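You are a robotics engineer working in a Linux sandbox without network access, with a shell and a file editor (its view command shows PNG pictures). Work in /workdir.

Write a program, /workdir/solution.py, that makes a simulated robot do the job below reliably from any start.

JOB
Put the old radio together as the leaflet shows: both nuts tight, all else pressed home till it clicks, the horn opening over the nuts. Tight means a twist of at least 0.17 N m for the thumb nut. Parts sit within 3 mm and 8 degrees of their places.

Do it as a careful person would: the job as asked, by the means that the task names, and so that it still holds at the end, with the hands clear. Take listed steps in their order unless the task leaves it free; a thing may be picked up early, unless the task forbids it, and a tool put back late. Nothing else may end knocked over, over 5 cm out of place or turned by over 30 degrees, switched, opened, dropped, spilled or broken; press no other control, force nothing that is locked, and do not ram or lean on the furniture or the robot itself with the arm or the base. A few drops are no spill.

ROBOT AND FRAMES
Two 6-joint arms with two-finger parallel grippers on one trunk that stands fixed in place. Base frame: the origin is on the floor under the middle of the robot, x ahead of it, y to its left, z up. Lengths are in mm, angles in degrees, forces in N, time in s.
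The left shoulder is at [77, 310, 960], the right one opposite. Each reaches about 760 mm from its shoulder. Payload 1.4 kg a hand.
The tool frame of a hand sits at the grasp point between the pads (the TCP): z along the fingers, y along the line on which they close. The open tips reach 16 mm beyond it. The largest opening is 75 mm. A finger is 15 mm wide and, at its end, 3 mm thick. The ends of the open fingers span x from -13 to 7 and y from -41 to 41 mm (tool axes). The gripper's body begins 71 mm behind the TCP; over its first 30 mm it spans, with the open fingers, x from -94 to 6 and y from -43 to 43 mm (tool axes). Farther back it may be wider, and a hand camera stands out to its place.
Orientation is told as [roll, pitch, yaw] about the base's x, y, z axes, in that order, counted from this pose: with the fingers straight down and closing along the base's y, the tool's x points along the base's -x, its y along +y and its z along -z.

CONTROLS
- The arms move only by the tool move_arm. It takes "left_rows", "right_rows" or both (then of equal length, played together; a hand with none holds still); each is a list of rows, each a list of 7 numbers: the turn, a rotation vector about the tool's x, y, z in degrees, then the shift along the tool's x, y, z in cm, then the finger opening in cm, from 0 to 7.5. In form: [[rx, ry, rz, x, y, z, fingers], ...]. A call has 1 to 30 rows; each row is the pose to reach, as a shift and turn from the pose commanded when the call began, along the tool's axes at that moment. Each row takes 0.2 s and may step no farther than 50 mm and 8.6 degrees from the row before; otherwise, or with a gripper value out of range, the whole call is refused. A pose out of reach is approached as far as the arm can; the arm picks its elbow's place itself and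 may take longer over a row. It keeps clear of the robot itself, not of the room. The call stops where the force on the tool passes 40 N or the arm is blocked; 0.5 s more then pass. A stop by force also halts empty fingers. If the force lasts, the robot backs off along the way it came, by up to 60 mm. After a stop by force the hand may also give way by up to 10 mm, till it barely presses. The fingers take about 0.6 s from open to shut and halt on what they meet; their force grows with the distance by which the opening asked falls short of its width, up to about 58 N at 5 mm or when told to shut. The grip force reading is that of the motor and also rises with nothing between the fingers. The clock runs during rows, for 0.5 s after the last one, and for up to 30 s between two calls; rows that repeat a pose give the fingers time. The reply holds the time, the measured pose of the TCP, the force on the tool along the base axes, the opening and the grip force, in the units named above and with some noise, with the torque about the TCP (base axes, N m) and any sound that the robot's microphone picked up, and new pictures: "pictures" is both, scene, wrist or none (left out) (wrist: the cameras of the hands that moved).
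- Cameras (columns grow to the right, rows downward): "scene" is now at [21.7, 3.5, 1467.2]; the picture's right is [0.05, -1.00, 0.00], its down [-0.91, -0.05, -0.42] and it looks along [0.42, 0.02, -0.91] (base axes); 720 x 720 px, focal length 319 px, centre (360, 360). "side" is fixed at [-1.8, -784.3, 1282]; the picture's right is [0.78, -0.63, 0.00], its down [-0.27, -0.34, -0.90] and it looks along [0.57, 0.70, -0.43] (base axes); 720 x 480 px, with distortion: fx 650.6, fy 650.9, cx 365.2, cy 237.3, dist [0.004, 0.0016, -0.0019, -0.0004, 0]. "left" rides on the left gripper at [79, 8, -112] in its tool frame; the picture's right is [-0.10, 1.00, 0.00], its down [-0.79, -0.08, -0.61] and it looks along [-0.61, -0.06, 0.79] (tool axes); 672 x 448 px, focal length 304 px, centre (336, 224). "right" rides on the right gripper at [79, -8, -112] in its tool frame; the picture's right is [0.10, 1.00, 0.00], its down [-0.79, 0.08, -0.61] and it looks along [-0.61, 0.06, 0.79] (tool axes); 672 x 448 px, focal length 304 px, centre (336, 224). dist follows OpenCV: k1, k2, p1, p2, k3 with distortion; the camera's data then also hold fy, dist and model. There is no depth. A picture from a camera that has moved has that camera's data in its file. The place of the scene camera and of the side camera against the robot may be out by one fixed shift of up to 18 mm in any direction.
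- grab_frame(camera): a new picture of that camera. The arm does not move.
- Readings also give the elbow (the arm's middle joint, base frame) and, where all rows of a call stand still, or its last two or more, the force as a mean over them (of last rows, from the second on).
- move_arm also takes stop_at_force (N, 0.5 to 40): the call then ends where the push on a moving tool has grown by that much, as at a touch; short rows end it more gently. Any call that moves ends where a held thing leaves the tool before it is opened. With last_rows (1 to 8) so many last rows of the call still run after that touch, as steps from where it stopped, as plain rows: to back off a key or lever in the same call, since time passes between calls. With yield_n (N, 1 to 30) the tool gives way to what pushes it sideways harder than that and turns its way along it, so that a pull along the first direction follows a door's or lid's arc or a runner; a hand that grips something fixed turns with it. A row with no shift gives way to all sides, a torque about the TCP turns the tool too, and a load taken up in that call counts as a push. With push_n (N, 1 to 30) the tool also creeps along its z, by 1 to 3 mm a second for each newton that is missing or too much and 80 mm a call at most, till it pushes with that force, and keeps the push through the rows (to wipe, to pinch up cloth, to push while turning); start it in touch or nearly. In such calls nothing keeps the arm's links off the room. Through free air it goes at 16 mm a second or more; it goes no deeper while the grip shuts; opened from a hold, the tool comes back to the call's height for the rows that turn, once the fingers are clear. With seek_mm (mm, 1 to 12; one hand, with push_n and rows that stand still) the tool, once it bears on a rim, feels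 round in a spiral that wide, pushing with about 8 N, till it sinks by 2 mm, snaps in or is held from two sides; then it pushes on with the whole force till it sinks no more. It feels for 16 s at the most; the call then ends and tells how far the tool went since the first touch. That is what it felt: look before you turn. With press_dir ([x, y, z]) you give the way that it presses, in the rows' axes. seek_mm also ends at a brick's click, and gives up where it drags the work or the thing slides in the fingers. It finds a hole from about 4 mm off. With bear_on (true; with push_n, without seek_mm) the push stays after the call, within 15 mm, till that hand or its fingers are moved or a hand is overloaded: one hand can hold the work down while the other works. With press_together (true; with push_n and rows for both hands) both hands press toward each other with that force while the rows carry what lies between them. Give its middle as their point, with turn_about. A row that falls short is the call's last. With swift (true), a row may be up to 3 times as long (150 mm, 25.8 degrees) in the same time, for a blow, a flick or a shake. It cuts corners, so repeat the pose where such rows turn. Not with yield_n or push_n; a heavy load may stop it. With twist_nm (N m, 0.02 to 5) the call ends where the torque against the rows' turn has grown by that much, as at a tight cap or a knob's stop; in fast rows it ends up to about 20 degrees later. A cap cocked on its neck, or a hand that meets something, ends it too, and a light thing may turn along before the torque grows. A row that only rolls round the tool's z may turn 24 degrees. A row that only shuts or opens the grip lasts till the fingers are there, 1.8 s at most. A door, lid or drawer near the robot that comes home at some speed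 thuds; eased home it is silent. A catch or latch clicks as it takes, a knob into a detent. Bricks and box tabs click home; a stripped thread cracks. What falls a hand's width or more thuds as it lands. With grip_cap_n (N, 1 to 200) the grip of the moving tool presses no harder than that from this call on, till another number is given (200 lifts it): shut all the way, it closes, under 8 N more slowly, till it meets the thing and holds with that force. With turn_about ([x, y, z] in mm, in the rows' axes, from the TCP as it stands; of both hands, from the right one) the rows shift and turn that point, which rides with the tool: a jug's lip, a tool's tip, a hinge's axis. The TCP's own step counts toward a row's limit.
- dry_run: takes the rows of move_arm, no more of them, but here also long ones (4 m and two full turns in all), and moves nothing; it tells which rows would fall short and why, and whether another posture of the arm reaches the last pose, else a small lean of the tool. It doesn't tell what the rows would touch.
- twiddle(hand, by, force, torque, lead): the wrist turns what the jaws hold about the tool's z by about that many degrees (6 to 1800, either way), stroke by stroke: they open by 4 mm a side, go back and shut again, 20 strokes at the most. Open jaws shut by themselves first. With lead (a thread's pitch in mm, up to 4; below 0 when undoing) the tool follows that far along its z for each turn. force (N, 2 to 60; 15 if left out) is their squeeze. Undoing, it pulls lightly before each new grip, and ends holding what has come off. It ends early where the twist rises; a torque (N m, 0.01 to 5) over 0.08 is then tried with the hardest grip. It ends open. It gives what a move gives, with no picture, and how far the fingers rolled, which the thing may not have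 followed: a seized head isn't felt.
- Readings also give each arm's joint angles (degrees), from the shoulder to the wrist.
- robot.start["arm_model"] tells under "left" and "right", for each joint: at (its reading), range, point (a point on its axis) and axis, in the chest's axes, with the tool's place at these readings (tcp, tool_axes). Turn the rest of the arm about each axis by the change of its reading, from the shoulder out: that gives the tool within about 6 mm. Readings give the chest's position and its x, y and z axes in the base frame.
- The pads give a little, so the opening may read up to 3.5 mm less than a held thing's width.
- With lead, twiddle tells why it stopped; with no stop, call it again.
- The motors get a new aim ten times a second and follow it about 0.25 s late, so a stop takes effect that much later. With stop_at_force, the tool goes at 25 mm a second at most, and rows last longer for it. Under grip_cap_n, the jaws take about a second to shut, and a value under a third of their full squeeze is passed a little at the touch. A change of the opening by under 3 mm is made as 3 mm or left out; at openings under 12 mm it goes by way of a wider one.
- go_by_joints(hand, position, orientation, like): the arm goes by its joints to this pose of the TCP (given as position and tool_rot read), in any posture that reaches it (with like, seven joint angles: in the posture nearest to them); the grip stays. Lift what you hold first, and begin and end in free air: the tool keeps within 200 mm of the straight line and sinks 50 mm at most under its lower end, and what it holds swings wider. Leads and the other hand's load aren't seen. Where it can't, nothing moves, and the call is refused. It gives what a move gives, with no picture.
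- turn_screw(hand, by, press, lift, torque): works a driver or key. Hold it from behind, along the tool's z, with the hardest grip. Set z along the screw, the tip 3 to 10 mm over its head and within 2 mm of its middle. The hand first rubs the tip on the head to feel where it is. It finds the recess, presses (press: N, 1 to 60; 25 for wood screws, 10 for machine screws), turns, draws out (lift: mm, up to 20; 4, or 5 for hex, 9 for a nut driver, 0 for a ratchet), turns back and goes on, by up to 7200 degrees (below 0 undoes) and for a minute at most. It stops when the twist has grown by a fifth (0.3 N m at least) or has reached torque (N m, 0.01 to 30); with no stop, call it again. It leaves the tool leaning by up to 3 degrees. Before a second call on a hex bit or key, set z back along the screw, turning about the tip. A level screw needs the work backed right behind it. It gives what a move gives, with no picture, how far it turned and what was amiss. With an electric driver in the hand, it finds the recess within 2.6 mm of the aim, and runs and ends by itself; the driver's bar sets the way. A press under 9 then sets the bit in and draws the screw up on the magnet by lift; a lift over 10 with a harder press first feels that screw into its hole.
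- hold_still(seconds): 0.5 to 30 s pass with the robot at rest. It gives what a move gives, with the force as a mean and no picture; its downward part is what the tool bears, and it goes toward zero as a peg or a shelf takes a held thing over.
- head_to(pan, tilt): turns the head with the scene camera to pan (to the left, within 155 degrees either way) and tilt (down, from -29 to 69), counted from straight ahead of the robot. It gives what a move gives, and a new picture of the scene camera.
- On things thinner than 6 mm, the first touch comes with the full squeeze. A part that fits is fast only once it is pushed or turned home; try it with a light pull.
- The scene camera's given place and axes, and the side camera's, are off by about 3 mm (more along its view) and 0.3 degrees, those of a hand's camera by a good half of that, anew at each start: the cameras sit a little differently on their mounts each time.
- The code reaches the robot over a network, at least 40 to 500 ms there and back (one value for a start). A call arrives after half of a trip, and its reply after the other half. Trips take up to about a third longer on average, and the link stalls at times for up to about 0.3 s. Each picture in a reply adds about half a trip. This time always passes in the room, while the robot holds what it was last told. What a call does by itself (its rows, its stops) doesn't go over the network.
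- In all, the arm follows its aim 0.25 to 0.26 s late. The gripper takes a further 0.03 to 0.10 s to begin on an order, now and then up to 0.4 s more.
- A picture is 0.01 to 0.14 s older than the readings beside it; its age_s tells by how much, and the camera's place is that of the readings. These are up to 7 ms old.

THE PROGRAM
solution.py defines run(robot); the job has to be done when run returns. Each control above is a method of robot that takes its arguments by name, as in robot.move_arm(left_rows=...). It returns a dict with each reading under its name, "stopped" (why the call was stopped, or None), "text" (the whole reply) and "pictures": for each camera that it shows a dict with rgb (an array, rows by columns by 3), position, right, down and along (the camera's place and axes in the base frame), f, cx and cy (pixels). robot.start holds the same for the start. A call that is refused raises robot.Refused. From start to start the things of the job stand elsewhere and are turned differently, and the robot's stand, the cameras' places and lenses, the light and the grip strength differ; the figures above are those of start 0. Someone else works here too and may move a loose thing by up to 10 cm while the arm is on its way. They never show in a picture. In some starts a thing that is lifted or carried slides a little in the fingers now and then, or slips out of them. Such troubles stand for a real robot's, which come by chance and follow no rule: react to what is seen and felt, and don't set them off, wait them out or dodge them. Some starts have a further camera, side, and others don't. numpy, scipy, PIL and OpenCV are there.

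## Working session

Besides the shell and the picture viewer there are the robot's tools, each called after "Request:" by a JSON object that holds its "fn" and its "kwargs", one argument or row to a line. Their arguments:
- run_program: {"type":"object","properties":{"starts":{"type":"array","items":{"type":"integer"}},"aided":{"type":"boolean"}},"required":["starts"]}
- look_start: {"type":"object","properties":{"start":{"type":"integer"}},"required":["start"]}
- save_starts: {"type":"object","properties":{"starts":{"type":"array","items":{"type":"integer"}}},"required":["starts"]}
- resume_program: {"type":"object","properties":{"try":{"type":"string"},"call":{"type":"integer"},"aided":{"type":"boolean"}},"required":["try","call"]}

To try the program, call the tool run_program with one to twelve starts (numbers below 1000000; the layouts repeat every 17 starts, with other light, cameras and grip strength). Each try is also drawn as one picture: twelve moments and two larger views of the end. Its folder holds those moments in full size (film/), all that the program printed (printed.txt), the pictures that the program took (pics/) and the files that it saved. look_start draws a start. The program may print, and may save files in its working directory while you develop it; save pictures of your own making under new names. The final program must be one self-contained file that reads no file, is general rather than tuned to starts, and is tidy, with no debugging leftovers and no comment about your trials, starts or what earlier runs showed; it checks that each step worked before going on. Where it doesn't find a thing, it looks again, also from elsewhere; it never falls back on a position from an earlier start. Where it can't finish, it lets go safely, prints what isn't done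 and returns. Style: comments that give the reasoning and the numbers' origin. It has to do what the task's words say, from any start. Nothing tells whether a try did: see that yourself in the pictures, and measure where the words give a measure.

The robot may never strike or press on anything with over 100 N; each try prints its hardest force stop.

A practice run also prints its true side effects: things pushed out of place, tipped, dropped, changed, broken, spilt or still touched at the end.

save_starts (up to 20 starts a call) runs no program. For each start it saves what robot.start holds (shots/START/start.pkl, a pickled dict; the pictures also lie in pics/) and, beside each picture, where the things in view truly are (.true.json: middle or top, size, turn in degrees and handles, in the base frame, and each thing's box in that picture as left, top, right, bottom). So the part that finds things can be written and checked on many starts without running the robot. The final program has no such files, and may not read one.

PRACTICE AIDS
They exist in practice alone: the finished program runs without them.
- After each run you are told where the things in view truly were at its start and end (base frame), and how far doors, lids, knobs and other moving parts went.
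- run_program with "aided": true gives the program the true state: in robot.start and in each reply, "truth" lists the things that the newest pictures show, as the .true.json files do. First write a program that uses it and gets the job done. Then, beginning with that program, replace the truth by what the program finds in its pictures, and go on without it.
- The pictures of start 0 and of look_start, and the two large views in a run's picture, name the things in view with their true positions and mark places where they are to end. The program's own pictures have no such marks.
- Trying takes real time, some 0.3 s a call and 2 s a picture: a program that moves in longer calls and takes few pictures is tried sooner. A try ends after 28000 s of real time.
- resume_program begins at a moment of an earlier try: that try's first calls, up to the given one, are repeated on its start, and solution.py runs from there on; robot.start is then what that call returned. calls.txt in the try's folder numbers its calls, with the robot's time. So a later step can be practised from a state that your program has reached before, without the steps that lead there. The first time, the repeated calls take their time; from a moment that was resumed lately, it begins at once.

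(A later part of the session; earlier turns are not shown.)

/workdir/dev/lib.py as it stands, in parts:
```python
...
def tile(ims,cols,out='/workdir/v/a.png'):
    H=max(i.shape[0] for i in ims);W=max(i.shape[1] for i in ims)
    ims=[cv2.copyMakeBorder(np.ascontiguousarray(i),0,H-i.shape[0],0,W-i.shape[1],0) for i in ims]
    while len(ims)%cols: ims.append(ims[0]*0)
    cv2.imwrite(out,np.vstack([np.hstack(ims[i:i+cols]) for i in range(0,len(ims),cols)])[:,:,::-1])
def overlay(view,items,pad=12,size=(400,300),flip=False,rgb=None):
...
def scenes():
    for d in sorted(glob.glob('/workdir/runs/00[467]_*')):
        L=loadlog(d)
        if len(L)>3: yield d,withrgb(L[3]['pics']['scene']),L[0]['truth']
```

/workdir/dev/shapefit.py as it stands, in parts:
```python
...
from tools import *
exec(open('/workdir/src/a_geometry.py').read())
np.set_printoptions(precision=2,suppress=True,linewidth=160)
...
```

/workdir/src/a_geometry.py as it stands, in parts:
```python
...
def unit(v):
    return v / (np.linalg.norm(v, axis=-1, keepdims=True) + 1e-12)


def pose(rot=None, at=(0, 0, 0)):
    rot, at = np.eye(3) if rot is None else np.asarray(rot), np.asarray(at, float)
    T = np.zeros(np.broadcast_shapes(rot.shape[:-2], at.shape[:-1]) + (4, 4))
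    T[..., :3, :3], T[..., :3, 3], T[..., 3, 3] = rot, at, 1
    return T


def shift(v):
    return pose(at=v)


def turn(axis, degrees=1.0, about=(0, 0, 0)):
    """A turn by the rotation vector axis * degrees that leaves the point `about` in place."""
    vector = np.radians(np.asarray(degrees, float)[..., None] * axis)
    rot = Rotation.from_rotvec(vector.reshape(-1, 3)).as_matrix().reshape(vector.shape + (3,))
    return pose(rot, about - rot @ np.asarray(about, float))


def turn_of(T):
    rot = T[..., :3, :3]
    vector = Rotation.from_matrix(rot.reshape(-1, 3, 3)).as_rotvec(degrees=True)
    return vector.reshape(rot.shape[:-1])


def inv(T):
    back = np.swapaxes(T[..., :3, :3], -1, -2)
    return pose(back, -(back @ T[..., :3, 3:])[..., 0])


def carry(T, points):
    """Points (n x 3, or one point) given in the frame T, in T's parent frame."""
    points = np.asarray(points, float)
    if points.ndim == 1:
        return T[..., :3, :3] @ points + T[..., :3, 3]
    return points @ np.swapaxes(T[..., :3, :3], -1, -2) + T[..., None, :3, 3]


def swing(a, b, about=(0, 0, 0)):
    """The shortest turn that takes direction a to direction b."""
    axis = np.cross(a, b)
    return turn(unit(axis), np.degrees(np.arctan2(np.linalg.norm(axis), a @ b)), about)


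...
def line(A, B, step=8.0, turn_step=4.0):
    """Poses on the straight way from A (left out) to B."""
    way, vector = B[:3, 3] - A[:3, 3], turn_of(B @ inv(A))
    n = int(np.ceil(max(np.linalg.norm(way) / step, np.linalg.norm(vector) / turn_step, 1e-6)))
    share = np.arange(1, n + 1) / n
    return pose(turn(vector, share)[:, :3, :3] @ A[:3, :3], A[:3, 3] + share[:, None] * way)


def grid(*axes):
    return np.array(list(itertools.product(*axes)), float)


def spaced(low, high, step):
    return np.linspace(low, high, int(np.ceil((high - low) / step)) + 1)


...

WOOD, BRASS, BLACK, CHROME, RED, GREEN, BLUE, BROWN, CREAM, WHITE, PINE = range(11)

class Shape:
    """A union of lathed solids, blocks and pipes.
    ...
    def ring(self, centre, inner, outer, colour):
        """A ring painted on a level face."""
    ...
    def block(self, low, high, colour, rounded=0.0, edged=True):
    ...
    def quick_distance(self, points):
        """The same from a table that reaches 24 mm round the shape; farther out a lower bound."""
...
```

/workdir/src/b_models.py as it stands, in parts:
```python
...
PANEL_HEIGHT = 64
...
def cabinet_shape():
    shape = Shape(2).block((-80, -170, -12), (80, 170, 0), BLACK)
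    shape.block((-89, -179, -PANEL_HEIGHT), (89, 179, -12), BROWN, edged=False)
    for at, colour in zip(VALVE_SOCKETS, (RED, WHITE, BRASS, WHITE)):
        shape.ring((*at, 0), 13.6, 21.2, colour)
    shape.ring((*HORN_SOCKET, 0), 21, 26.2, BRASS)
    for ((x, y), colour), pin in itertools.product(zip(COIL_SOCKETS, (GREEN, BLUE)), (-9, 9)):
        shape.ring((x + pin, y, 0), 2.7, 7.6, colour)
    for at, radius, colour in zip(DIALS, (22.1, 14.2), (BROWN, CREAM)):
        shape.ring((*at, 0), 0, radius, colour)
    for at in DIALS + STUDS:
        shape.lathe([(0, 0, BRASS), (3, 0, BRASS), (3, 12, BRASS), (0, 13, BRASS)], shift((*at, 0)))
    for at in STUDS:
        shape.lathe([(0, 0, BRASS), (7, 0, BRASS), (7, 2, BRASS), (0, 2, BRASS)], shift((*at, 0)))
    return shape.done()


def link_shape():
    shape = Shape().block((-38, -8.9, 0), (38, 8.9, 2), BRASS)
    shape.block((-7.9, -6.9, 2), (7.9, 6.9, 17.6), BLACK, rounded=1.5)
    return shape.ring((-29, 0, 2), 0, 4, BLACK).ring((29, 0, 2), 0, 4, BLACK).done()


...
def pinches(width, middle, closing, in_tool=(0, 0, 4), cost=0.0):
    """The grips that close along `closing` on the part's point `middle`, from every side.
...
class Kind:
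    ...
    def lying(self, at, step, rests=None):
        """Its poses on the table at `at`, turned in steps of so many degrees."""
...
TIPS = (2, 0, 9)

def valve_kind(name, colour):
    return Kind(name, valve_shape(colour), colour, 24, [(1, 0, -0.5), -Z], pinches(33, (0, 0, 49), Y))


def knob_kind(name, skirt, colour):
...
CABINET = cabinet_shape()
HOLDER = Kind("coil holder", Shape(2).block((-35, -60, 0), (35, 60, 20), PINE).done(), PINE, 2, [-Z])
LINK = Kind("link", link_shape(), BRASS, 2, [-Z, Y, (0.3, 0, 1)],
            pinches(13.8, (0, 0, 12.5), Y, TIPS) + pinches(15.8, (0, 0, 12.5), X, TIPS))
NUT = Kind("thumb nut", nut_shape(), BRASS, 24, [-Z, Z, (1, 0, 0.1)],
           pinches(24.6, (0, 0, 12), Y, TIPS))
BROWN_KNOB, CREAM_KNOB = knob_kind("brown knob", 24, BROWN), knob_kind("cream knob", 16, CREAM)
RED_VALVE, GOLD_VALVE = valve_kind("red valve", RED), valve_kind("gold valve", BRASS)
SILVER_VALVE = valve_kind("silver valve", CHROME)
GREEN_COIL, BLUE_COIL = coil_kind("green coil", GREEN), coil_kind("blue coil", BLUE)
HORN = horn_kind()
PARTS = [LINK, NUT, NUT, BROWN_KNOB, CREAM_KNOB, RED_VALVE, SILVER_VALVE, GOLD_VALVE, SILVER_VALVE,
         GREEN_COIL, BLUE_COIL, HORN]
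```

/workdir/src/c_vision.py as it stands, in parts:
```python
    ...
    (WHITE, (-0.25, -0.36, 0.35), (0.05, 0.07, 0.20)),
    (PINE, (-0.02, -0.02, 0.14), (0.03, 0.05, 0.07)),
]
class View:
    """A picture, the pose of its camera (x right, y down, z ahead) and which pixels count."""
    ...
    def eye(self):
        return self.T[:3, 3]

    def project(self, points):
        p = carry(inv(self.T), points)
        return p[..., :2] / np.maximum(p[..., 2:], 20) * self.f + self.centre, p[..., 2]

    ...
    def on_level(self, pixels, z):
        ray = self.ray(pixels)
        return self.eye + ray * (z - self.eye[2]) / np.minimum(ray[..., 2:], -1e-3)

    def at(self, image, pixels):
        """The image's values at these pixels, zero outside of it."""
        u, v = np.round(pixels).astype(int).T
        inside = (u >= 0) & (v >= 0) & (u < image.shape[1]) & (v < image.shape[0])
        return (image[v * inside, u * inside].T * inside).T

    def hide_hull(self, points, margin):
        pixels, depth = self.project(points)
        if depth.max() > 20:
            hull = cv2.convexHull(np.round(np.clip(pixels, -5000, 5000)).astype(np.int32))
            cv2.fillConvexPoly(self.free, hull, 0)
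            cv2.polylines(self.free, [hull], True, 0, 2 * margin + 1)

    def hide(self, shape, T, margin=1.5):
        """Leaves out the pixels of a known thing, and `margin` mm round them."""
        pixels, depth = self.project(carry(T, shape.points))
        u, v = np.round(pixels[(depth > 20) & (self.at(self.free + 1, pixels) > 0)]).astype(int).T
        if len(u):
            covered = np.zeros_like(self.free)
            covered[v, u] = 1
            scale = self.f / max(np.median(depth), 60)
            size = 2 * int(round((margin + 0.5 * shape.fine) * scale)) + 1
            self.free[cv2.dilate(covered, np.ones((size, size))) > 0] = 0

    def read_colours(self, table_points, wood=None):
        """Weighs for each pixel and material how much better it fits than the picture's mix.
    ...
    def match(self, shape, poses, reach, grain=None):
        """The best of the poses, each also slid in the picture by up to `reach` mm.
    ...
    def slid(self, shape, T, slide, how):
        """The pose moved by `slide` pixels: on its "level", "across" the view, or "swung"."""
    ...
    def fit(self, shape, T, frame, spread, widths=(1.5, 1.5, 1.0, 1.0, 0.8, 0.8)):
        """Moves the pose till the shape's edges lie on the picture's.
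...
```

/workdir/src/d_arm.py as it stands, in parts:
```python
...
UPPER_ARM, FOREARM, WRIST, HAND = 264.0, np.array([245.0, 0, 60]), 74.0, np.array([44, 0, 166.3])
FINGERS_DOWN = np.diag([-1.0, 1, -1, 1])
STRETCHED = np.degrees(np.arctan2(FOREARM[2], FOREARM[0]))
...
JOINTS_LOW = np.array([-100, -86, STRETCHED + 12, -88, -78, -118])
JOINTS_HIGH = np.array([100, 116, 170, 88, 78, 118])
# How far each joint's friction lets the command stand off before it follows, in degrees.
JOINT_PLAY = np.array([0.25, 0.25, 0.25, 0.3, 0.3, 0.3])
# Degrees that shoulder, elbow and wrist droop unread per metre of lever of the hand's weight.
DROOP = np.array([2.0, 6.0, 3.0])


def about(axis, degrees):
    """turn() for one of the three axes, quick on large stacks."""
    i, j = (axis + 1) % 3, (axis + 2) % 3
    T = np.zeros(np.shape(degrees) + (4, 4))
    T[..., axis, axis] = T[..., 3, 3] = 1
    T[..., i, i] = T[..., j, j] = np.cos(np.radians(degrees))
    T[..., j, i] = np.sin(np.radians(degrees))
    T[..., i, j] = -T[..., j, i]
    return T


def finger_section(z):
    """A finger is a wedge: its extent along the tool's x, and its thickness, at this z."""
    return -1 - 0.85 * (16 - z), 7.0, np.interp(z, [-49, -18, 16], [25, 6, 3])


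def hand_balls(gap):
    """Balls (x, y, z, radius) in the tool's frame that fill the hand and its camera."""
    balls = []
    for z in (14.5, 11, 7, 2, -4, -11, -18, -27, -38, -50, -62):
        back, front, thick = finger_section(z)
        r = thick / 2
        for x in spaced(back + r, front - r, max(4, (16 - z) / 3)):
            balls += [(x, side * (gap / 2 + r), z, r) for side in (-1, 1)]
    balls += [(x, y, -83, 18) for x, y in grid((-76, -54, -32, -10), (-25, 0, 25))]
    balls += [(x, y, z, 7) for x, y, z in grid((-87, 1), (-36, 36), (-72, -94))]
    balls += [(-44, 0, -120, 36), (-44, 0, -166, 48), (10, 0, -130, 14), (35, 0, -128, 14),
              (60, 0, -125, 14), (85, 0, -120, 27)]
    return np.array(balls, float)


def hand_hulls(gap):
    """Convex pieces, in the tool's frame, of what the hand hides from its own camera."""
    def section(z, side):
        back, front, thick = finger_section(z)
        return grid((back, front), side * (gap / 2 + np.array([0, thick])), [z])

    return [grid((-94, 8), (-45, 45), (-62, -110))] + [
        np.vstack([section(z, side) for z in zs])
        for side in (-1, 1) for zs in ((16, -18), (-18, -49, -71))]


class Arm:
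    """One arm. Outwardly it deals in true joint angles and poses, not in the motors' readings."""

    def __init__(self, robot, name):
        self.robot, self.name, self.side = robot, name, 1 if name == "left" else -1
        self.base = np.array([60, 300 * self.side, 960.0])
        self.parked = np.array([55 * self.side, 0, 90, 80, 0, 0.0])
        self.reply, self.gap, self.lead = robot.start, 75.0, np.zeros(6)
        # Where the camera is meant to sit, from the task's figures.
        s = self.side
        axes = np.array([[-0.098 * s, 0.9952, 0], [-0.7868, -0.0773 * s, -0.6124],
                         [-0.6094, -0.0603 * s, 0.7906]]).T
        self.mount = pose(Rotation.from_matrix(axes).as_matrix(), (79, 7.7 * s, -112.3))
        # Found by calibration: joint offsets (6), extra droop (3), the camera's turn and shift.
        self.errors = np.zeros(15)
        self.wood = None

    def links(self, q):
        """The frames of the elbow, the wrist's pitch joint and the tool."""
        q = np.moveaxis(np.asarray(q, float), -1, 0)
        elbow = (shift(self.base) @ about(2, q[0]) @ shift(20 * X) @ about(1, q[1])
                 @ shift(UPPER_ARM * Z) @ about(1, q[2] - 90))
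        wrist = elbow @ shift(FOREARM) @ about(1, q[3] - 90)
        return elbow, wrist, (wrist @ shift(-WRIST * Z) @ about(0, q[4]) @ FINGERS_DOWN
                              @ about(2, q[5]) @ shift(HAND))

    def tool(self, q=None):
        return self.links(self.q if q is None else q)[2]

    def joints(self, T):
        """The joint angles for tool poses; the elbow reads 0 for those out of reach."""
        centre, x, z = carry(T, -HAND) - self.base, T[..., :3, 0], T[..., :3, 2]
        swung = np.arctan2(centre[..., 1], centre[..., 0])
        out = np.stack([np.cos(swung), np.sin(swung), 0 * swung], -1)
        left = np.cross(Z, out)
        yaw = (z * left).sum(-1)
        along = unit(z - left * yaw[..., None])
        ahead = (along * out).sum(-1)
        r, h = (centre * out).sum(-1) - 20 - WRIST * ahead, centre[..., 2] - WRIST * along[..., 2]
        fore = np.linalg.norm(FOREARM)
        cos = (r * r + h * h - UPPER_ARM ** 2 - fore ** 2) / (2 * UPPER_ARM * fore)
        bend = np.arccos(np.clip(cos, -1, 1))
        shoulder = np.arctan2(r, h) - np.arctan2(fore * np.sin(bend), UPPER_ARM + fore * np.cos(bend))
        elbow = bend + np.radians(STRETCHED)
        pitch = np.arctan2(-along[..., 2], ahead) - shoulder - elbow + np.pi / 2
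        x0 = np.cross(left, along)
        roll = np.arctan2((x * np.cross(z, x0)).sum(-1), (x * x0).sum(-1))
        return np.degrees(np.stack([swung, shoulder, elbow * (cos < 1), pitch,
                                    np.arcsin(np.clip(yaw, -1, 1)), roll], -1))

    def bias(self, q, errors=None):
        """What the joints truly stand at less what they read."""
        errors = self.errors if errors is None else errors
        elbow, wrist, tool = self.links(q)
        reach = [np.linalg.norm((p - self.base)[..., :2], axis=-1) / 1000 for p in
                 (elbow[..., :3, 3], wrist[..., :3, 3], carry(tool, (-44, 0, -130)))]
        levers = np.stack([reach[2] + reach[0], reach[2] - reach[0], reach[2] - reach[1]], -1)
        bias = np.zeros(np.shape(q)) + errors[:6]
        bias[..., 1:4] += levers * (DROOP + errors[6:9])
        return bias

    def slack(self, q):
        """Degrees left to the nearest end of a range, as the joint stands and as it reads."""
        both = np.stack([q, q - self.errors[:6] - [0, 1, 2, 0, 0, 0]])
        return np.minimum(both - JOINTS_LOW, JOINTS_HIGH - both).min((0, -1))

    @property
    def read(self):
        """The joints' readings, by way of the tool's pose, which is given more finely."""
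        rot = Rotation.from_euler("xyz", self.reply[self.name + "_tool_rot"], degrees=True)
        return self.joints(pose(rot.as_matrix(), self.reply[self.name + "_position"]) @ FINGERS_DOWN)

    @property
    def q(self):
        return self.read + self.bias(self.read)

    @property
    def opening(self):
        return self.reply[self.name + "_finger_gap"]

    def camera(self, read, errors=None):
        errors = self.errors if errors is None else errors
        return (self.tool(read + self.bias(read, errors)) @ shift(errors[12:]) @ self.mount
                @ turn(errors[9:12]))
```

View /workdir/v/a.png

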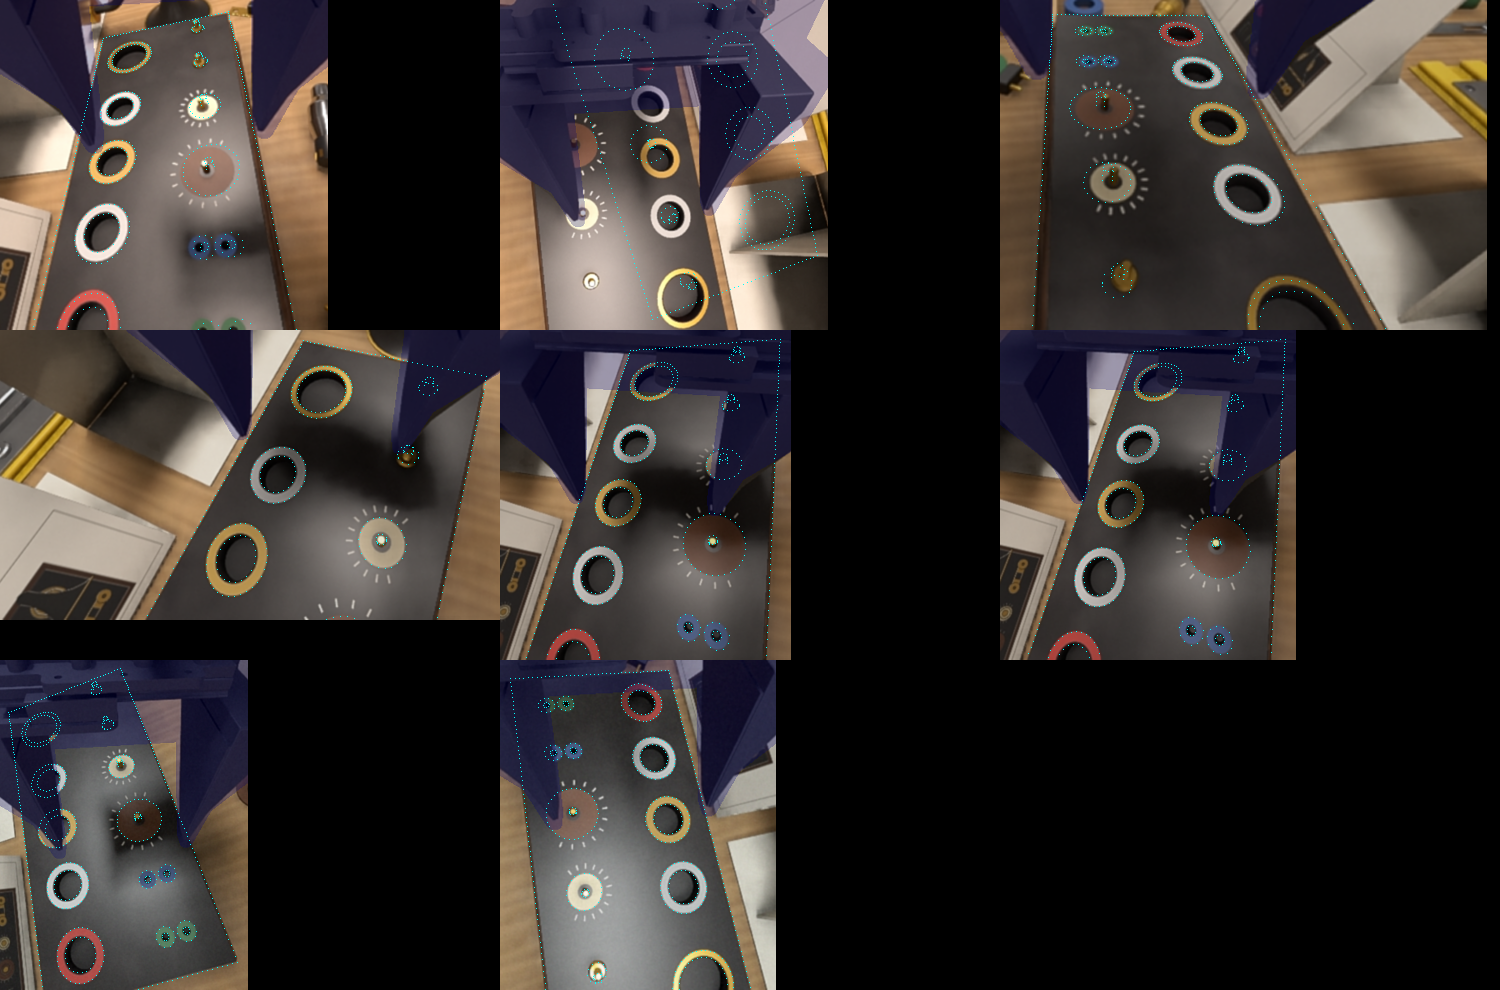

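```bash
cd /workdir && python - <<'E'
s=open('src/a_geometry.py').read()
s=s.replace("WHITE, PINE = range(11)","WHITE, PANEL, PINE = range(12)")
open('src/a_geometry.py','w').write(s)
s=open('src/b_models.py').read()
s=s.replace("(80, 170, 0), BLACK)","(80, 170, 0), PANEL)")
s=s.replace('''pinches(33, (0, 0, 49), Y))''','''grips)''').replace('''def valve_kind(name, colour):
''','''def valve_kind(name, colour):
    grips = (pinches(33, (0, 0, 49), Y) + pinches(21.6, (0, 0, 77), Y, TIPS, 1.5)
             + pinches(25.6, (0, 0, 11), Y, TIPS, 1.0))
''')
s=s.replace('''Shape(2).block((-35, -60, 0), (35, 60, 20), PINE).done(), PINE, 2, [-Z])''','''holder_shape(), BROWN, 2, [-Z])''')
s=s.replace('''def link_shape():''','''def holder_shape():
    """Its top is hardly lighter than the table, so its shaded sides and its holes must tell."""
    shape = Shape(2).block((-35, -60, 0), (35, 60, 20), PINE)
    for skin in shape.skin:
        skin[skin[:, 2] < 19, 3] = BROWN
    for x, y in grid((-9, 9), (-24, 24)):
        shape.ring((x, y, 20), 0, 3, BROWN)
    return shape.done()


def link_shape():''')
open('src/b_models.py','w').write(s)
s=open('src/c_vision.py').read()
s=s.replace('''    (PINE, (''','''    (PANEL, (-0.18, -0.32, -0.90), (0.07, 0.10, 0.50)),
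    (PINE, (''')
s=s.replace('''    def hide(self, shape, T, margin=1.5):
        """Leaves out the pixels of a known thing, and `margin` mm round them."""
        pixels, depth = self.project(carry(T, shape.points))
        u, v = np.round(pixels[(depth > 20) & (self.at(self.free + 1, pixels) > 0)]).astype(int).T
        if len(u):
            covered = np.zeros_like(self.free)
            covered[v, u] = 1
            scale = self.f / max(np.median(depth), 60)
''','''    def hide(self, shape, points, margin=1.5, before=np.inf):
        """Leaves out what a thing's points cover, up to the depth `before`, with a margin in mm."""
        pixels, depth = self.project(points)
        some = (depth > 20) & (depth < before) & (self.at(self.free + 1, pixels) > 0)
        if some.any():
            covered = np.zeros_like(self.free)
            covered[tuple(np.round(pixels[some]).astype(int).T[::-1])] = 1
            scale = self.f / max(np.median(depth[some]), 60)
''')
open('src/c_vision.py','w').write(s)

s=open('src/d_arm.py').read()
s=s.replace('''JOINT_PLAY = np.array([0.25, 0.25, 0.25, 0.3, 0.3, 0.3])
# Degrees that shoulder, elbow and wrist droop unread per metre of lever of the hand's weight.
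DROOP = np.array([2.0, 6.0, 3.0])
''','''JOINT_PLAY = np.array([0.03, 0.18, 0.2, 0.22, 0.28, 0.22])
''')
a=s.index('def hand_balls(gap):');b=s.index('def hand_hulls')
s=s[:a]+'''def hand_balls():
    """Balls that fill the shut hand and its camera: x, y, z in the tool's frame, the radius,
    and the share of the opening by which each moves along y."""
    balls = []
    for z in (14.5, 11, 7, 2, -4, -11, -18, -27, -38, -50, -62):
        back, front, thick = finger_section(z)
        r = thick / 2
        for x in spaced(back + r, front - r, max(4, (16 - z) / 3)):
            balls += [(x, side * r, z, r, side / 2) for side in (-1, 1)]
    balls += [(x, y, -83, 19, 0) for x, y in grid((-76, -54, -32, -10), (-25, 0, 25))]
    balls += [(x, y, z, 9, 0) for x, y, z in grid((-87, 1), (-36, 36), (-72, -94))]
    balls += [(-44, 0, -120, 38, 0), (-44, 0, -166, 50, 0), (10, 0, -130, 14, 0),
              (35, 0, -128, 14, 0), (60, 0, -125, 16, 0), (85, 0, -120, 29, 0)]
    return np.array(balls, float)


HAND_BALLS = hand_balls()


'''+s[b:]
s=s.replace("(-62, -110)","(-66, -110)")
s=s[:s.index('class Arm:')]+'''class Arm:
    """One arm. Joint angles are as the motors read them; tool poses are the calibrated ones."""

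    def __init__(self, robot, name):
        self.robot, self.name, self.side = robot, name, 1 if name == "left" else -1
        self.base = np.array([60, 300 * self.side, 960.0])
        self.parked = np.array([55 * self.side, 0, 90, 80, 0, 0.0])
        # lead: how far the command is thought to stand from the joints.
        self.reply, self.gap, self.lead = robot.start, 75.0, np.zeros(6)
        # Where the camera is meant to sit, from the task's figures.
        s = self.side
        axes = np.array([[-0.098 * s, 0.9952, 0], [-0.7868, -0.0773 * s, -0.6124],
                         [-0.6094, -0.0603 * s, 0.7906]]).T
        self.mount = pose(Rotation.from_matrix(axes).as_matrix(), (79, 7.7 * s, -112.3))
        # Calibrated: joint offsets (6), the base's shift, the camera's shift and its turn.
        self.errors = np.zeros(15)
        # The table's colour in this camera; the thing in the hand, and its pose in the tool.
        self.wood = self.held = self.grip = None

    def links(self, q, errors=None):
        """The frames of the elbow, the wrist's pitch joint and the tool."""
        errors = self.errors if errors is None else errors
        q = np.moveaxis(q + errors[:6], -1, 0)
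        elbow = (shift(self.base + errors[6:9]) @ about(2, q[0]) @ shift(20 * X) @ about(1, q[1])
                 @ shift(UPPER_ARM * Z) @ about(1, q[2] - 90))
        wrist = elbow @ shift(FOREARM) @ about(1, q[3] - 90)
        return elbow, wrist, (wrist @ shift(-WRIST * Z) @ about(0, q[4]) @ FINGERS_DOWN
                              @ about(2, q[5]) @ shift(HAND))

    def tool(self, q=None, errors=None):
        return self.links(self.q if q is None else q, errors)[2]

    def camera(self, q, errors=None):
        errors = self.errors if errors is None else errors
        return self.tool(q, errors) @ shift(errors[9:12]) @ self.mount @ turn(errors[12:])

    def joints(self, T, errors=None):
        """The joint angles for tool poses; the elbow comes out near 0 for those out of reach."""
        errors = self.errors if errors is None else errors
        centre, x, z = carry(T, -HAND) - self.base - errors[6:9], T[..., :3, 0], T[..., :3, 2]
        swung = np.arctan2(centre[..., 1], centre[..., 0])
        out = np.stack([np.cos(swung), np.sin(swung), 0 * swung], -1)
        left = np.cross(Z, out)
        yaw = (z * left).sum(-1)
        along = unit(z - left * yaw[..., None])
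        ahead = (along * out).sum(-1)
        r, h = (centre * out).sum(-1) - 20 - WRIST * ahead, centre[..., 2] - WRIST * along[..., 2]
        fore = np.linalg.norm(FOREARM)
        cos = (r * r + h * h - UPPER_ARM ** 2 - fore ** 2) / (2 * UPPER_ARM * fore)
        bend = np.arccos(np.clip(cos, -1, 1))
        shoulder = np.arctan2(r, h) - np.arctan2(fore * np.sin(bend), UPPER_ARM + fore * np.cos(bend))
        elbow = bend + np.radians(STRETCHED)
        pitch = np.arctan2(-along[..., 2], ahead) - shoulder - elbow + np.pi / 2
        x0 = np.cross(left, along)
        roll = np.arctan2((x * np.cross(z, x0)).sum(-1), (x * x0).sum(-1))
        return np.degrees(np.stack([swung, shoulder, elbow * (cos < 1), pitch,
                                    np.arcsin(np.clip(yaw, -1, 1)), roll], -1)) - errors[:6]

    def slack(self, q):
        """Degrees left to the nearest end of a range, as the joint reads and as it stands."""
        off = self.errors[:6]
        return np.minimum(q + np.minimum(off, 0) - JOINTS_LOW,
                          JOINTS_HIGH - q - np.maximum(off, 0)).min(-1)

    def balls(self, q, gap, loaded=False):
        """Centres and radii of balls round hand, wrist, forearm and, if loaded, the held part."""
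        elbow, wrist, tool = self.links(q)
        hand = HAND_BALLS[:, :3] + np.multiply.outer(gap, np.outer(HAND_BALLS[:, 4], Y))
        groups = [(carry(tool, hand), HAND_BALLS[:, 3]), (carry(wrist, [(0, 0, 0)]), [55]),
                  (carry(elbow, [(110, 0, 60), (175, 0, 60)]), [48, 48])]
        if loaded:
            points = carry(self.grip, self.held.kind.shape.sparse)
            groups.append((carry(tool, points), np.ones(len(points))))
        return np.concatenate([g[0] for g in groups], -2), np.concatenate([g[1] for g in groups])

    @property
    def q(self):
        """The joints' readings, by way of the tool's pose, which is given more finely."""
        rot = Rotation.from_euler("xyz", self.reply[self.name + "_tool_rot"], degrees=True)
        read = pose(rot.as_matrix(), self.reply[self.name + "_position"]) @ FINGERS_DOWN
        return self.joints(read, np.zeros(15))

    @property
    def opening(self):
        return self.reply[self.name + "_finger_gap"]

    def send(self, moves, **options):
        """Plays poses given relative to the commanded one. Tells whether the call ran through."""
        rows = np.c_[turn_of(moves), moves[:, :3, 3] / 10, np.full(len(moves), self.gap / 10)]
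        self.reply = self.robot.move_arm(**{self.name + "_rows": rows.tolist()}, **options)
        return not self.reply["stopped"]

    def stay(self, rows, **options):
        return self.send(np.tile(np.eye(4), (rows, 1, 1)), **options)

    def follow(self, path, **options):
        """Goes through these joint angles, a row each, leading every joint by its play."""
        for first in range(0, len(path), 30):
            q, lead, commands = self.q, self.lead, []
            for before, aim in zip([q, *path[first:]], path[first:first + 30]):
                lead = np.clip(lead + 6 * (aim - before), -JOINT_PLAY, JOINT_PLAY)
                commands.append(aim + lead)
            read = self.tool(np.array([q + self.lead] + commands), np.zeros(15))
            done = self.send(inv(read[0]) @ read[1:], **options)
            # What the play does not explain is taken as a standing error, which the next call
            # then makes up for.
            self.lead = np.clip(commands[-1] - self.q, -JOINT_PLAY, JOINT_PLAY) * done
            if not done:
                return False
        return True

    def travel(self, path, speed=1.0, **options):
        """Follows a closely sampled path, easing in and out, at a share of the top speed."""
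        tools = self.tool(path)
        # A row may take 50 mm and 8.6 degrees; some room is left for the lead.
        effort = np.max([np.linalg.norm(np.diff(tools[:, :3, 3], axis=0), axis=1) / 44,
                         np.linalg.norm(turn_of(inv(tools[:-1]) @ tools[1:]), axis=1) / 7.2,
                         np.abs(np.diff(path, axis=0)).max(1) / 8], 0) / speed
        done = np.r_[0, np.cumsum(effort + 1e-9)]
        steps = np.r_[0.5, np.ones(max(0, int(np.ceil(done[-1] - 1.3)))), 0.6, 0.2, 0]
        marks = np.cumsum(steps) / steps.sum() * done[-1]
        return self.follow(np.array([np.interp(marks, done, c) for c in path.T]).T, **options)

    def straight(self, T, speed=0.3, **options):
        path = np.vstack([self.q, self.joints(line(self.tool(), T, 4, 2))])
        # The soft ends of the ranges lie some degrees inside the real ones.
        if self.slack(path[1:]).min() < min(-3, self.slack(path[0]) - 1):
            raise Setback("the way is out of reach")
        return self.travel(path, speed, **options)

    def settle(self, T, within=0.4, point=(0, 0, 0)):
        """Closes in on a pose nearby till the tool's `point` is within so many mm of its aim."""
        for _ in range(4):
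            now = self.tool()
            if (np.linalg.norm(carry(now, point) - carry(T, point)) < within
                    and np.linalg.norm(turn_of(inv(now) @ T)) < 0.5 + within / 2):
                break
            aim = self.joints(T)
            if self.slack(aim) < -4 or np.abs(aim - self.q).max() > 3:
                self.straight(T)
            else:
                self.follow(np.array([aim, aim]))

    def fingers(self, gap, **options):
        self.gap = float(np.clip(gap, 0, 75))
        self.stay(3, **options)

    def picture(self):
        self.reply = self.robot.grab_frame(camera=self.name)
        return self.reply["pictures"][self.name]
'''
s=s.replace('''def about(axis''','''class Setback(Exception):
    """A step went wrong in a way that another try may mend."""


def about(axis''')
open('src/d_arm.py','w').write(s)
E
cat > src/e_bench.py <<'E'


# ---------------------------------------------------------------------------------------------
# What is known of the table and all on it, and how the cameras keep that up to date.
# ---------------------------------------------------------------------------------------------

class Thing:
    """T: its pose while it lies loose and is not lost. place: its pose in the cabinet."""

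    def __init__(self, kind):
        self.kind, self.T, self.place = kind, None, None


def levelled(T):
    return swing(T[:3, 2], Z, T[:3, 3]) @ T


class Bench:
    def __init__(self):
        self.things = [Thing(kind) for kind in PARTS + [HOLDER]]
        self.cabinet = self.table = self.wall = self.rim = None
        self.head_error = pose()

    def standing(self, skip=None):
        """The shape and pose of all that stands or lies about."""
        found = [(CABINET, self.cabinet)]
        for thing in self.things:
            T = thing.T if thing.place is None else self.cabinet @ thing.place
            if thing is not skip and T is not None:
                found.append((thing.kind.shape, T))
        return found

    def clearance(self, centres, radii, skip=None, table_grace=0):
        """The least room, up to 30 mm, that each set of balls has."""
        points = centres.reshape(-1, 3)
        radii = np.broadcast_to(radii, centres.shape[:-1]).ravel()
        x, z = points[:, 0], points[:, 2] - self.table
        # The leaflet leans back by 16 degrees; the robot's own stand ends at about x = 130.
        near = np.minimum.reduce([z + table_grace, 0.96 * (self.wall + 0.28 * z - x),
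                                  np.maximum(x - 140, points[:, 2] - 1050)]) - radii
        low = np.flatnonzero(z - radii < 280)
        points, radii = points[low], radii[low]
        for shape, T in self.standing(skip):
            ends = carry(T, grid(*zip(shape.low, shape.high)))
            close = np.arange(len(low))
            for k in (1, 0, 2):
                off = np.abs(points[close, k] - ends[:, k].mean()) - np.ptp(ends[:, k]) / 2
                close = close[off < radii[close] + 30]
            if len(close):
                room = shape.quick_distance(carry(inv(T), points[close])) - radii[close]
                near[low[close]] = np.minimum(near[low[close]], room)
        return np.minimum(near.reshape(centres.shape[:-1]).min(-1), 30)

    def inland(self, points):
        """How far the points lie inside the table's rim."""
        return -(points[..., :2] @ self.rim[:, :2].T + self.rim[:, 2]).max(-1)

    def bare_table(self, eye):
        """Points of the table that nothing should hide from `eye`."""
        points = grid(range(200, int(self.wall), 12), range(-700, 700, 12), [self.table])
        points = points[self.inland(points) > 15]
        rising = (eye - points) / np.maximum(eye[2] - points[:, 2:], 1)
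        rays = points[:, None] + np.array([5, 30, 60])[:, None] * rising[:, None]
        return points[self.clearance(rays, 0, table_grace=99) > 10]

    # ----- The head camera sees the whole table, to some 3 mm.

    def first_sight(self, picture):
        """Finds the cabinet, and from it the table. Tells whether that worked."""
        view = View(picture)
        ahead = np.array([520, 0, 800])
        view.read_colours(grid(range(330, 650, 15), range(-450, 450, 15), [740]))
        T, slide = view.match(CABINET, shift(ahead) @ turn(Z, np.arange(0, 360, 6)), 260, 8)[:2]
        T = view.slid(CABINET, T, slide, "level")
        T, slide = view.match(CABINET, T @ turn(Z, grid((0, 180), range(-4, 5, 2)).sum(1)), 15, 2.5)[:2]
        T = view.slid(CABINET, T, slide, "level")
        T, found, _ = view.fit(CABINET, T, T, (0.3, 0.3, 2, 10, 10, 20), [2] * 4 + [1] * 5)
        if found < 0.6:
            return False
        # The cabinet stands level, which takes the tilt out of the camera's given pose.
        self.cabinet, self.head_error = levelled(T), levelled(T) @ inv(T)
        self.table = self.cabinet[2, 3] - PANEL_HEIGHT
        # The leaflets stand behind the cabinet, so 40 mm behind it all is out of bounds.
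        self.wall = self.cabinet[0, 3] + CABINET.high[0] + 40
        view.T = self.head_error @ view.T
        points = grid(range(100, 1000, 5), range(-1000, 1000, 5), [self.table])
        wood = view.at(view.evidence[WOOD], view.project(points)[0]).reshape(180, -1) > -0.5
        patches = ndimage.label(ndimage.binary_opening(wood, iterations=2))[0].ravel()
        largest = np.argmax(np.bincount(patches)[1:]) + 1
        self.rim = ConvexHull(points[patches == largest, :2]).equations
        return True

    def survey(self, picture):
        """Finds the cabinet and all loose things anew."""
        view = View(picture)
        view.T = self.head_error @ view.T
        view.read_colours(self.bare_table(view.eye))
        T, slide = view.match(CABINET, self.cabinet @ turn(Z, np.arange(-24, 25, 3)), 130, 4)[:2]
        T = view.slid(CABINET, T, slide, "level")
        T, found, _ = view.fit(CABINET, T, T, (0.01, 0.01, 2, 5, 5, 0.01), [2, 2, 1.5, 1, 1])
        if found > 0.45:
            self.cabinet = T
        # A dropped part may lie on the panel, so only what is not plain panel is left out.
        view.hide(CABINET, carry(self.cabinet, CABINET.points[CABINET.colours != PANEL]), 2)
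        for thing in self.things:
            if thing.place is not None:
                view.hide(thing.kind.shape, carry(self.cabinet @ thing.place, thing.kind.shape.points), 3)
        pixels = np.stack(np.meshgrid(*map(np.arange, view.free.shape[::-1])), -1)
        below = view.on_level(pixels, self.table + 15)
        wanted = (self.inland(below) > -10) & (below[..., 0] < self.wall)
        on_panel = carry(inv(self.cabinet), view.on_level(pixels, self.cabinet[2, 3]))
        on_panel = (np.abs(on_panel[..., :2]) < (84, 174)).all(-1)
        view.evidence[[BLACK, CHROME]] *= ~on_panel | (view.tone[..., 2] > -0.3)
        levels = np.where(on_panel, self.cabinet[2, 3], np.where(wanted, self.table, np.nan))
        # Large things of a plain colour first: a nut would fit into the brass of any of them.
        order = [HORN, GREEN_COIL, BLUE_COIL, RED_VALVE, GOLD_VALVE, BROWN_KNOB, CREAM_KNOB, LINK,
                 NUT, SILVER_VALVE, HOLDER]
        for thing in sorted(self.things, key=lambda thing: order.index(thing.kind)):
            if thing.place is None:
                thing.T = self.search(view, thing.kind, levels, thing.T)
                if thing.T is not None:
                    view.hide(thing.kind.shape, carry(thing.T, thing.kind.shape.points), 0)

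    def search(self, view, kind, levels, last):
        """The pose of the best match for a kind of thing in the head camera's view, or None."""
        shape = kind.shape
        if last is not None:
            _, slide, _, share = view.match(shape, [last], 6)
            if share > 0.62:
                return last if np.abs(slide).max() < 2 else view.slid(shape, last, slide, "level")
        signs = np.maximum(view.evidence[kind.colour], 0) * view.free * np.isfinite(levels)
        signs = cv2.GaussianBlur(signs, (0, 0), 3)
        peaks = np.argwhere((signs == ndimage.maximum_filter(signs, 17)) & (signs > 0.1))
        peaks = peaks[np.argsort(-signs[tuple(peaks.T)])]
        mark = shape.points[shape.colours == kind.colour].mean(0)
        best = (None, None, 0, 0)
        for v, u in [peak for peak in peaks if np.isfinite(levels[tuple(peak)])][:6]:
            poses = kind.lying(levels[v, u] * Z, 15)
            marks = carry(poses, mark)
            poses = shift([view.on_level((u, v), p[2]) - p for p in marks]) @ poses
            best = max(best, view.match(shape, poses, 35), key=lambda match: match[2])
        if best[0] is None:
            return None
        T = view.slid(shape, *best[:2], "level")
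        T, slide, _, share = view.match(shape, self.turned(kind, T, range(-9, 10, 3)), 5)
        return view.slid(shape, T, slide, "level") if share > 0.4 else None

    @staticmethod
    def turned(kind, T, degrees):
        if kind.round and abs(T[2, 2]) > 0.99:
            return T[None]
        return turn(Z, np.array(degrees), carry(T, kind.shape.middle)) @ T

    # ----- The hand cameras see to some tenths of a mm.

    def look(self, arm):
        view = View(arm.picture(), arm.camera(arm.q))
        for hull in hand_hulls(arm.opening):
            view.hide_hull(carry(arm.tool(), hull), 3)
        if arm.held:
            shape = arm.held.kind.shape
            view.hide(shape, carry(arm.tool() @ arm.grip, shape.points), 4)
        arm.wood = view.read_colours(self.bare_table(view.eye), arm.wood)
        return view
E
cat > dev/t6.py <<'E'
exec(open('/workdir/dev/lib.py').read())
ims=[]
NAME={'link':'brass link','thumb nut':'thumb nut','horn':'speaker horn','coil holder':'coil holder'}
def tname(k): return NAME.get(k.name) or {'knob':'radio knob','valve':'radio valve','coil':'tuning coil'}[k.name.split()[1]]
out={}
for d,p,truth in scenes():
    t0=time.time();b=Bench();ok=b.first_sight(p);t1=time.time();b.survey(p);t2=time.time()
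    off=b.cabinet[:3,3]-truth[0]['centre']-[0,0,25];s=''
    for th in b.things:
        if th.T is None: s+=' NONE:'+th.kind.name;continue
        c=carry(th.T,th.kind.shape.middle)-off;e=min((c-t['centre'] for t in truth if t['name']==tname(th.kind)),key=np.linalg.norm)
        if np.linalg.norm(e)>4.5: s+=' %s%s'%(th.kind.name,e.round())
    before=[t.T for t in b.things];b.survey(p);t3=time.time()
    print(d[-8:],ok,'%.1f %.1f %.1f'%(t1-t0,t2-t1,t3-t2),s)
    v=View(p);v.T=b.head_error@v.T
    ims.append(overlay(v,b.standing(),size=(800,330),rgb=p['rgb']))
    out[d]=(b.cabinet,b.table,b.wall,b.rim,before)
pickle.dump(out,open('dev/benches.pkl','wb'))
tile(ims[:8],2);tile(ims[8:],2,'v/b.png')
E
python dev/t6.py
```

```text
_start10 True 1.5 3.8 3.4  link[-11.   4.  -0.] thumb nut[ 2. -6.  0.] thumb nut[-1.  2.  4.] cream knob[-45. 928.   0.] NONE:silver valve NONE:silver valve blue coil[-11.  -8.  14.] horn[-299.   84.   -0.] coil holder[ -81. -525.   -0.]
_start15 True 1.2 4.8 3.0  NONE:link thumb nut[-4.  1.  4.] cream knob[-60. 572.   3.] NONE:silver valve NONE:silver valve coil holder[ -80. -622.   -0.]
_start17 True 1.1 3.8 2.1  link[ 231. -229.   -0.] thumb nut[-1. -3.  4.] thumb nut[-1.  1.  4.] cream knob[-48. 815.   3.] NONE:silver valve NONE:silver valve horn[-318.  224.  -23.] coil holder[ -80. -639.   -0.]
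_start18 True 1.0 3.8 2.4  link[-8.  6. -0.] thumb nut[-2. -1.  4.] thumb nut[-2.  1.  4.] cream knob[-139.  938.    3.] red valve[19.  4.  1.] silver valve[-7.  0. -0.] NONE:silver valve blue coil[-2. -3.  4.] horn[ 48. -33. -52.] coil holder[ -86. -504.   -0.]
_start19 True 1.0 3.9 2.4  link[-8. -0. -0.] thumb nut[ 166. -205.    4.] thumb nut[ 3. -0.  4.] cream knob[-65. 585.   0.] red valve[ 39.  20. -26.] NONE:silver valve NONE:silver valve blue coil[28. -2. -0.] horn[-313.  189.  -23.] coil holder[ -78. -640.   -0.]
_start20 True 1.0 4.1 2.2  thumb nut[-1. -3.  4.] thumb nut[95. 19.  4.] cream knob[-44. 703.   0.] silver valve[-56.  -1.  -0.] silver valve[-41.  -4.  -0.] green coil[-11.  -8.  14.] blue coil[-12.  -4.  14.] horn[-275.  175.  -52.] coil holder[ -77. -663.   -0.]
_start21 True 1.0 4.0 2.7  link[-9.  4. -0.] thumb nut[ 4. -4.  0.] cream knob[-56. 641.   3.] NONE:silver valve NONE:silver valve horn[182.  67. -23.] coil holder[ -81. -694.   -0.]
_start22 True 0.9 3.5 1.8  link[133.  -6.  -0.] thumb nut[-2.  1.  4.] thumb nut[-2.  1.  4.] cream knob[-134.   47.    3.] silver valve[-216. -109.   -0.] silver valve[-216.  -73.   -0.] horn[122. -36. -75.] coil holder[ -78. -570.   -0.]
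_start23 True 1.3 2.9 1.0  link[ 131. -195.   -0.] thumb nut[ 4. -4.  0.] thumb nut[ 5. -0.  0.] cream knob[-84. 867.   3.] NONE:silver valve NONE:silver valve green coil[-13.  -8.  14.] blue coil[ -9. -11.  14.] horn[-244.  203.  -75.] coil holder[ -79. -621.   -0.]
_start24 True 1.1 4.0 2.0  link[ 172. -335.   -0.] cream knob[-86. 431.   3.] silver valve[-140. -403.   -0.] NONE:silver valve horn[-303.  216.  -23.] coil holder[ -82. -317.   -0.]
_start25 True 0.9 4.1 2.6  link[-6.  1. -0.] thumb nut[-3.  0.  4.] cream knob[-85. 784.   3.] NONE:silver valve NONE:silver valve coil holder[ -80. -544.   -0.]
_start26 True 0.9 4.4 2.4  thumb nut[-1.  2.  4.] cream knob[-76. 754.   3.] silver valve[  6. -13.  26.] NONE:silver valve horn[25.  7. -0.] coil holder[ -79. -525.   -0.]
_start28 True 0.9 3.2 1.9  link[ 60. -63.  -0.] thumb nut[-2.  0.  4.] thumb nut[ 181. -209.    4.] cream knob[-29. 837.   3.] NONE:silver valve NONE:silver valve green coil[-7. -3.  7.] horn[-287.  270.   -0.] coil holder[ -80. -498.   -0.]
_start29 True 0.9 3.5 2.3  link[-72. 126.  -0.] thumb nut[0. 1. 4.] thumb nut[  53. -156.    4.] cream knob[-77. 615.   3.] red valve[ 6.  3. -0.] NONE:silver valve NONE:silver valve horn[205.   0. -23.] coil holder[ -78. -546.   -0.]
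_start31 True 1.0 3.3 2.1  link[ 6.  1. -0.] thumb nut[-1. -0.  4.] cream knob[-35. 584.   3.] red valve[4. 3. 1.] NONE:silver valve gold valve[-9. -2. 26.] NONE:silver valve coil holder[ -93. -577.   -0.]
_start33 True 0.9 3.2 1.8  link[-9. -0. -0.] thumb nut[104.  21.   0.] cream knob[-144.  854.    3.] NONE:silver valve NONE:silver valve horn[39.  5. -0.] coil holder[ -78. -624.   -0.]
```

```bash
cd /workdir && cat >> dev/lib.py <<'E'
KINDS=PARTS+[HOLDER]
def truth_poses(truth):
    """cabinet pose and the part poses (in the order of KINDS) from a full truth list"""
    c=truth[0];cab=shift(np.array(c['centre'])+[0,0,25])@turn(Z,c['yaw']+90);out=[]
    assert len(truth)==14
    for k,t in zip(KINDS,truth[1:]):
        n=t['name'];y=t['yaw'];tilt=t['tilt']
        R={'brass link':turn(Z,y),'radio valve':turn(Z,y+90)@turn(X,-tilt),'tuning coil':turn(Z,y+180)@turn(Y,tilt),'speaker horn':turn(Z,y+90)@turn(Y,tilt),'coil holder':turn(Z,y+90)}.get(n,pose())
        out.append(shift(t['centre'])@R@shift(-k.shape.middle))
    return cab,out
E
cat > dev/t7.py <<'E'
exec(open('/workdir/dev/lib.py').read())
ims=[];from collections import Counter;C=Counter()
for d,p,truth in scenes():
    if len(truth)!=14: print(d,len(truth));continue
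    b=Bench();b.first_sight(p);cab,Ts=truth_poses(truth);v=View(p);v.T=cab@inv(b.cabinet)@b.head_error@v.T;v.read_colours(b.bare_table(v.eye))
    for k,T,t in zip(KINDS,Ts,truth[1:]):
        if k.round and t['tilt']<5: continue
        P=turn(Z,np.arange(4)*90,carry(T,k.shape.middle))@T
        C[(t['name'],t['tilt']>45,int(np.argmax([v.match(k.shape,[x],3)[2] for x in P])))]+=1
print(sorted(C.items()))
E
python dev/t7.py
```

```text
[(('brass link', False, 0), 16), (('coil holder', False, 0), 16), (('radio valve', True, 0), 56), (('radio valve', True, 1), 2), (('radio valve', True, 3), 5), (('speaker horn', False, 1), 2), (('speaker horn', False, 2), 4), (('speaker horn', True, 2), 10), (('tuning coil', True, 0), 1), (('tuning coil', True, 2), 30), (('tuning coil', True, 3), 1)]
```

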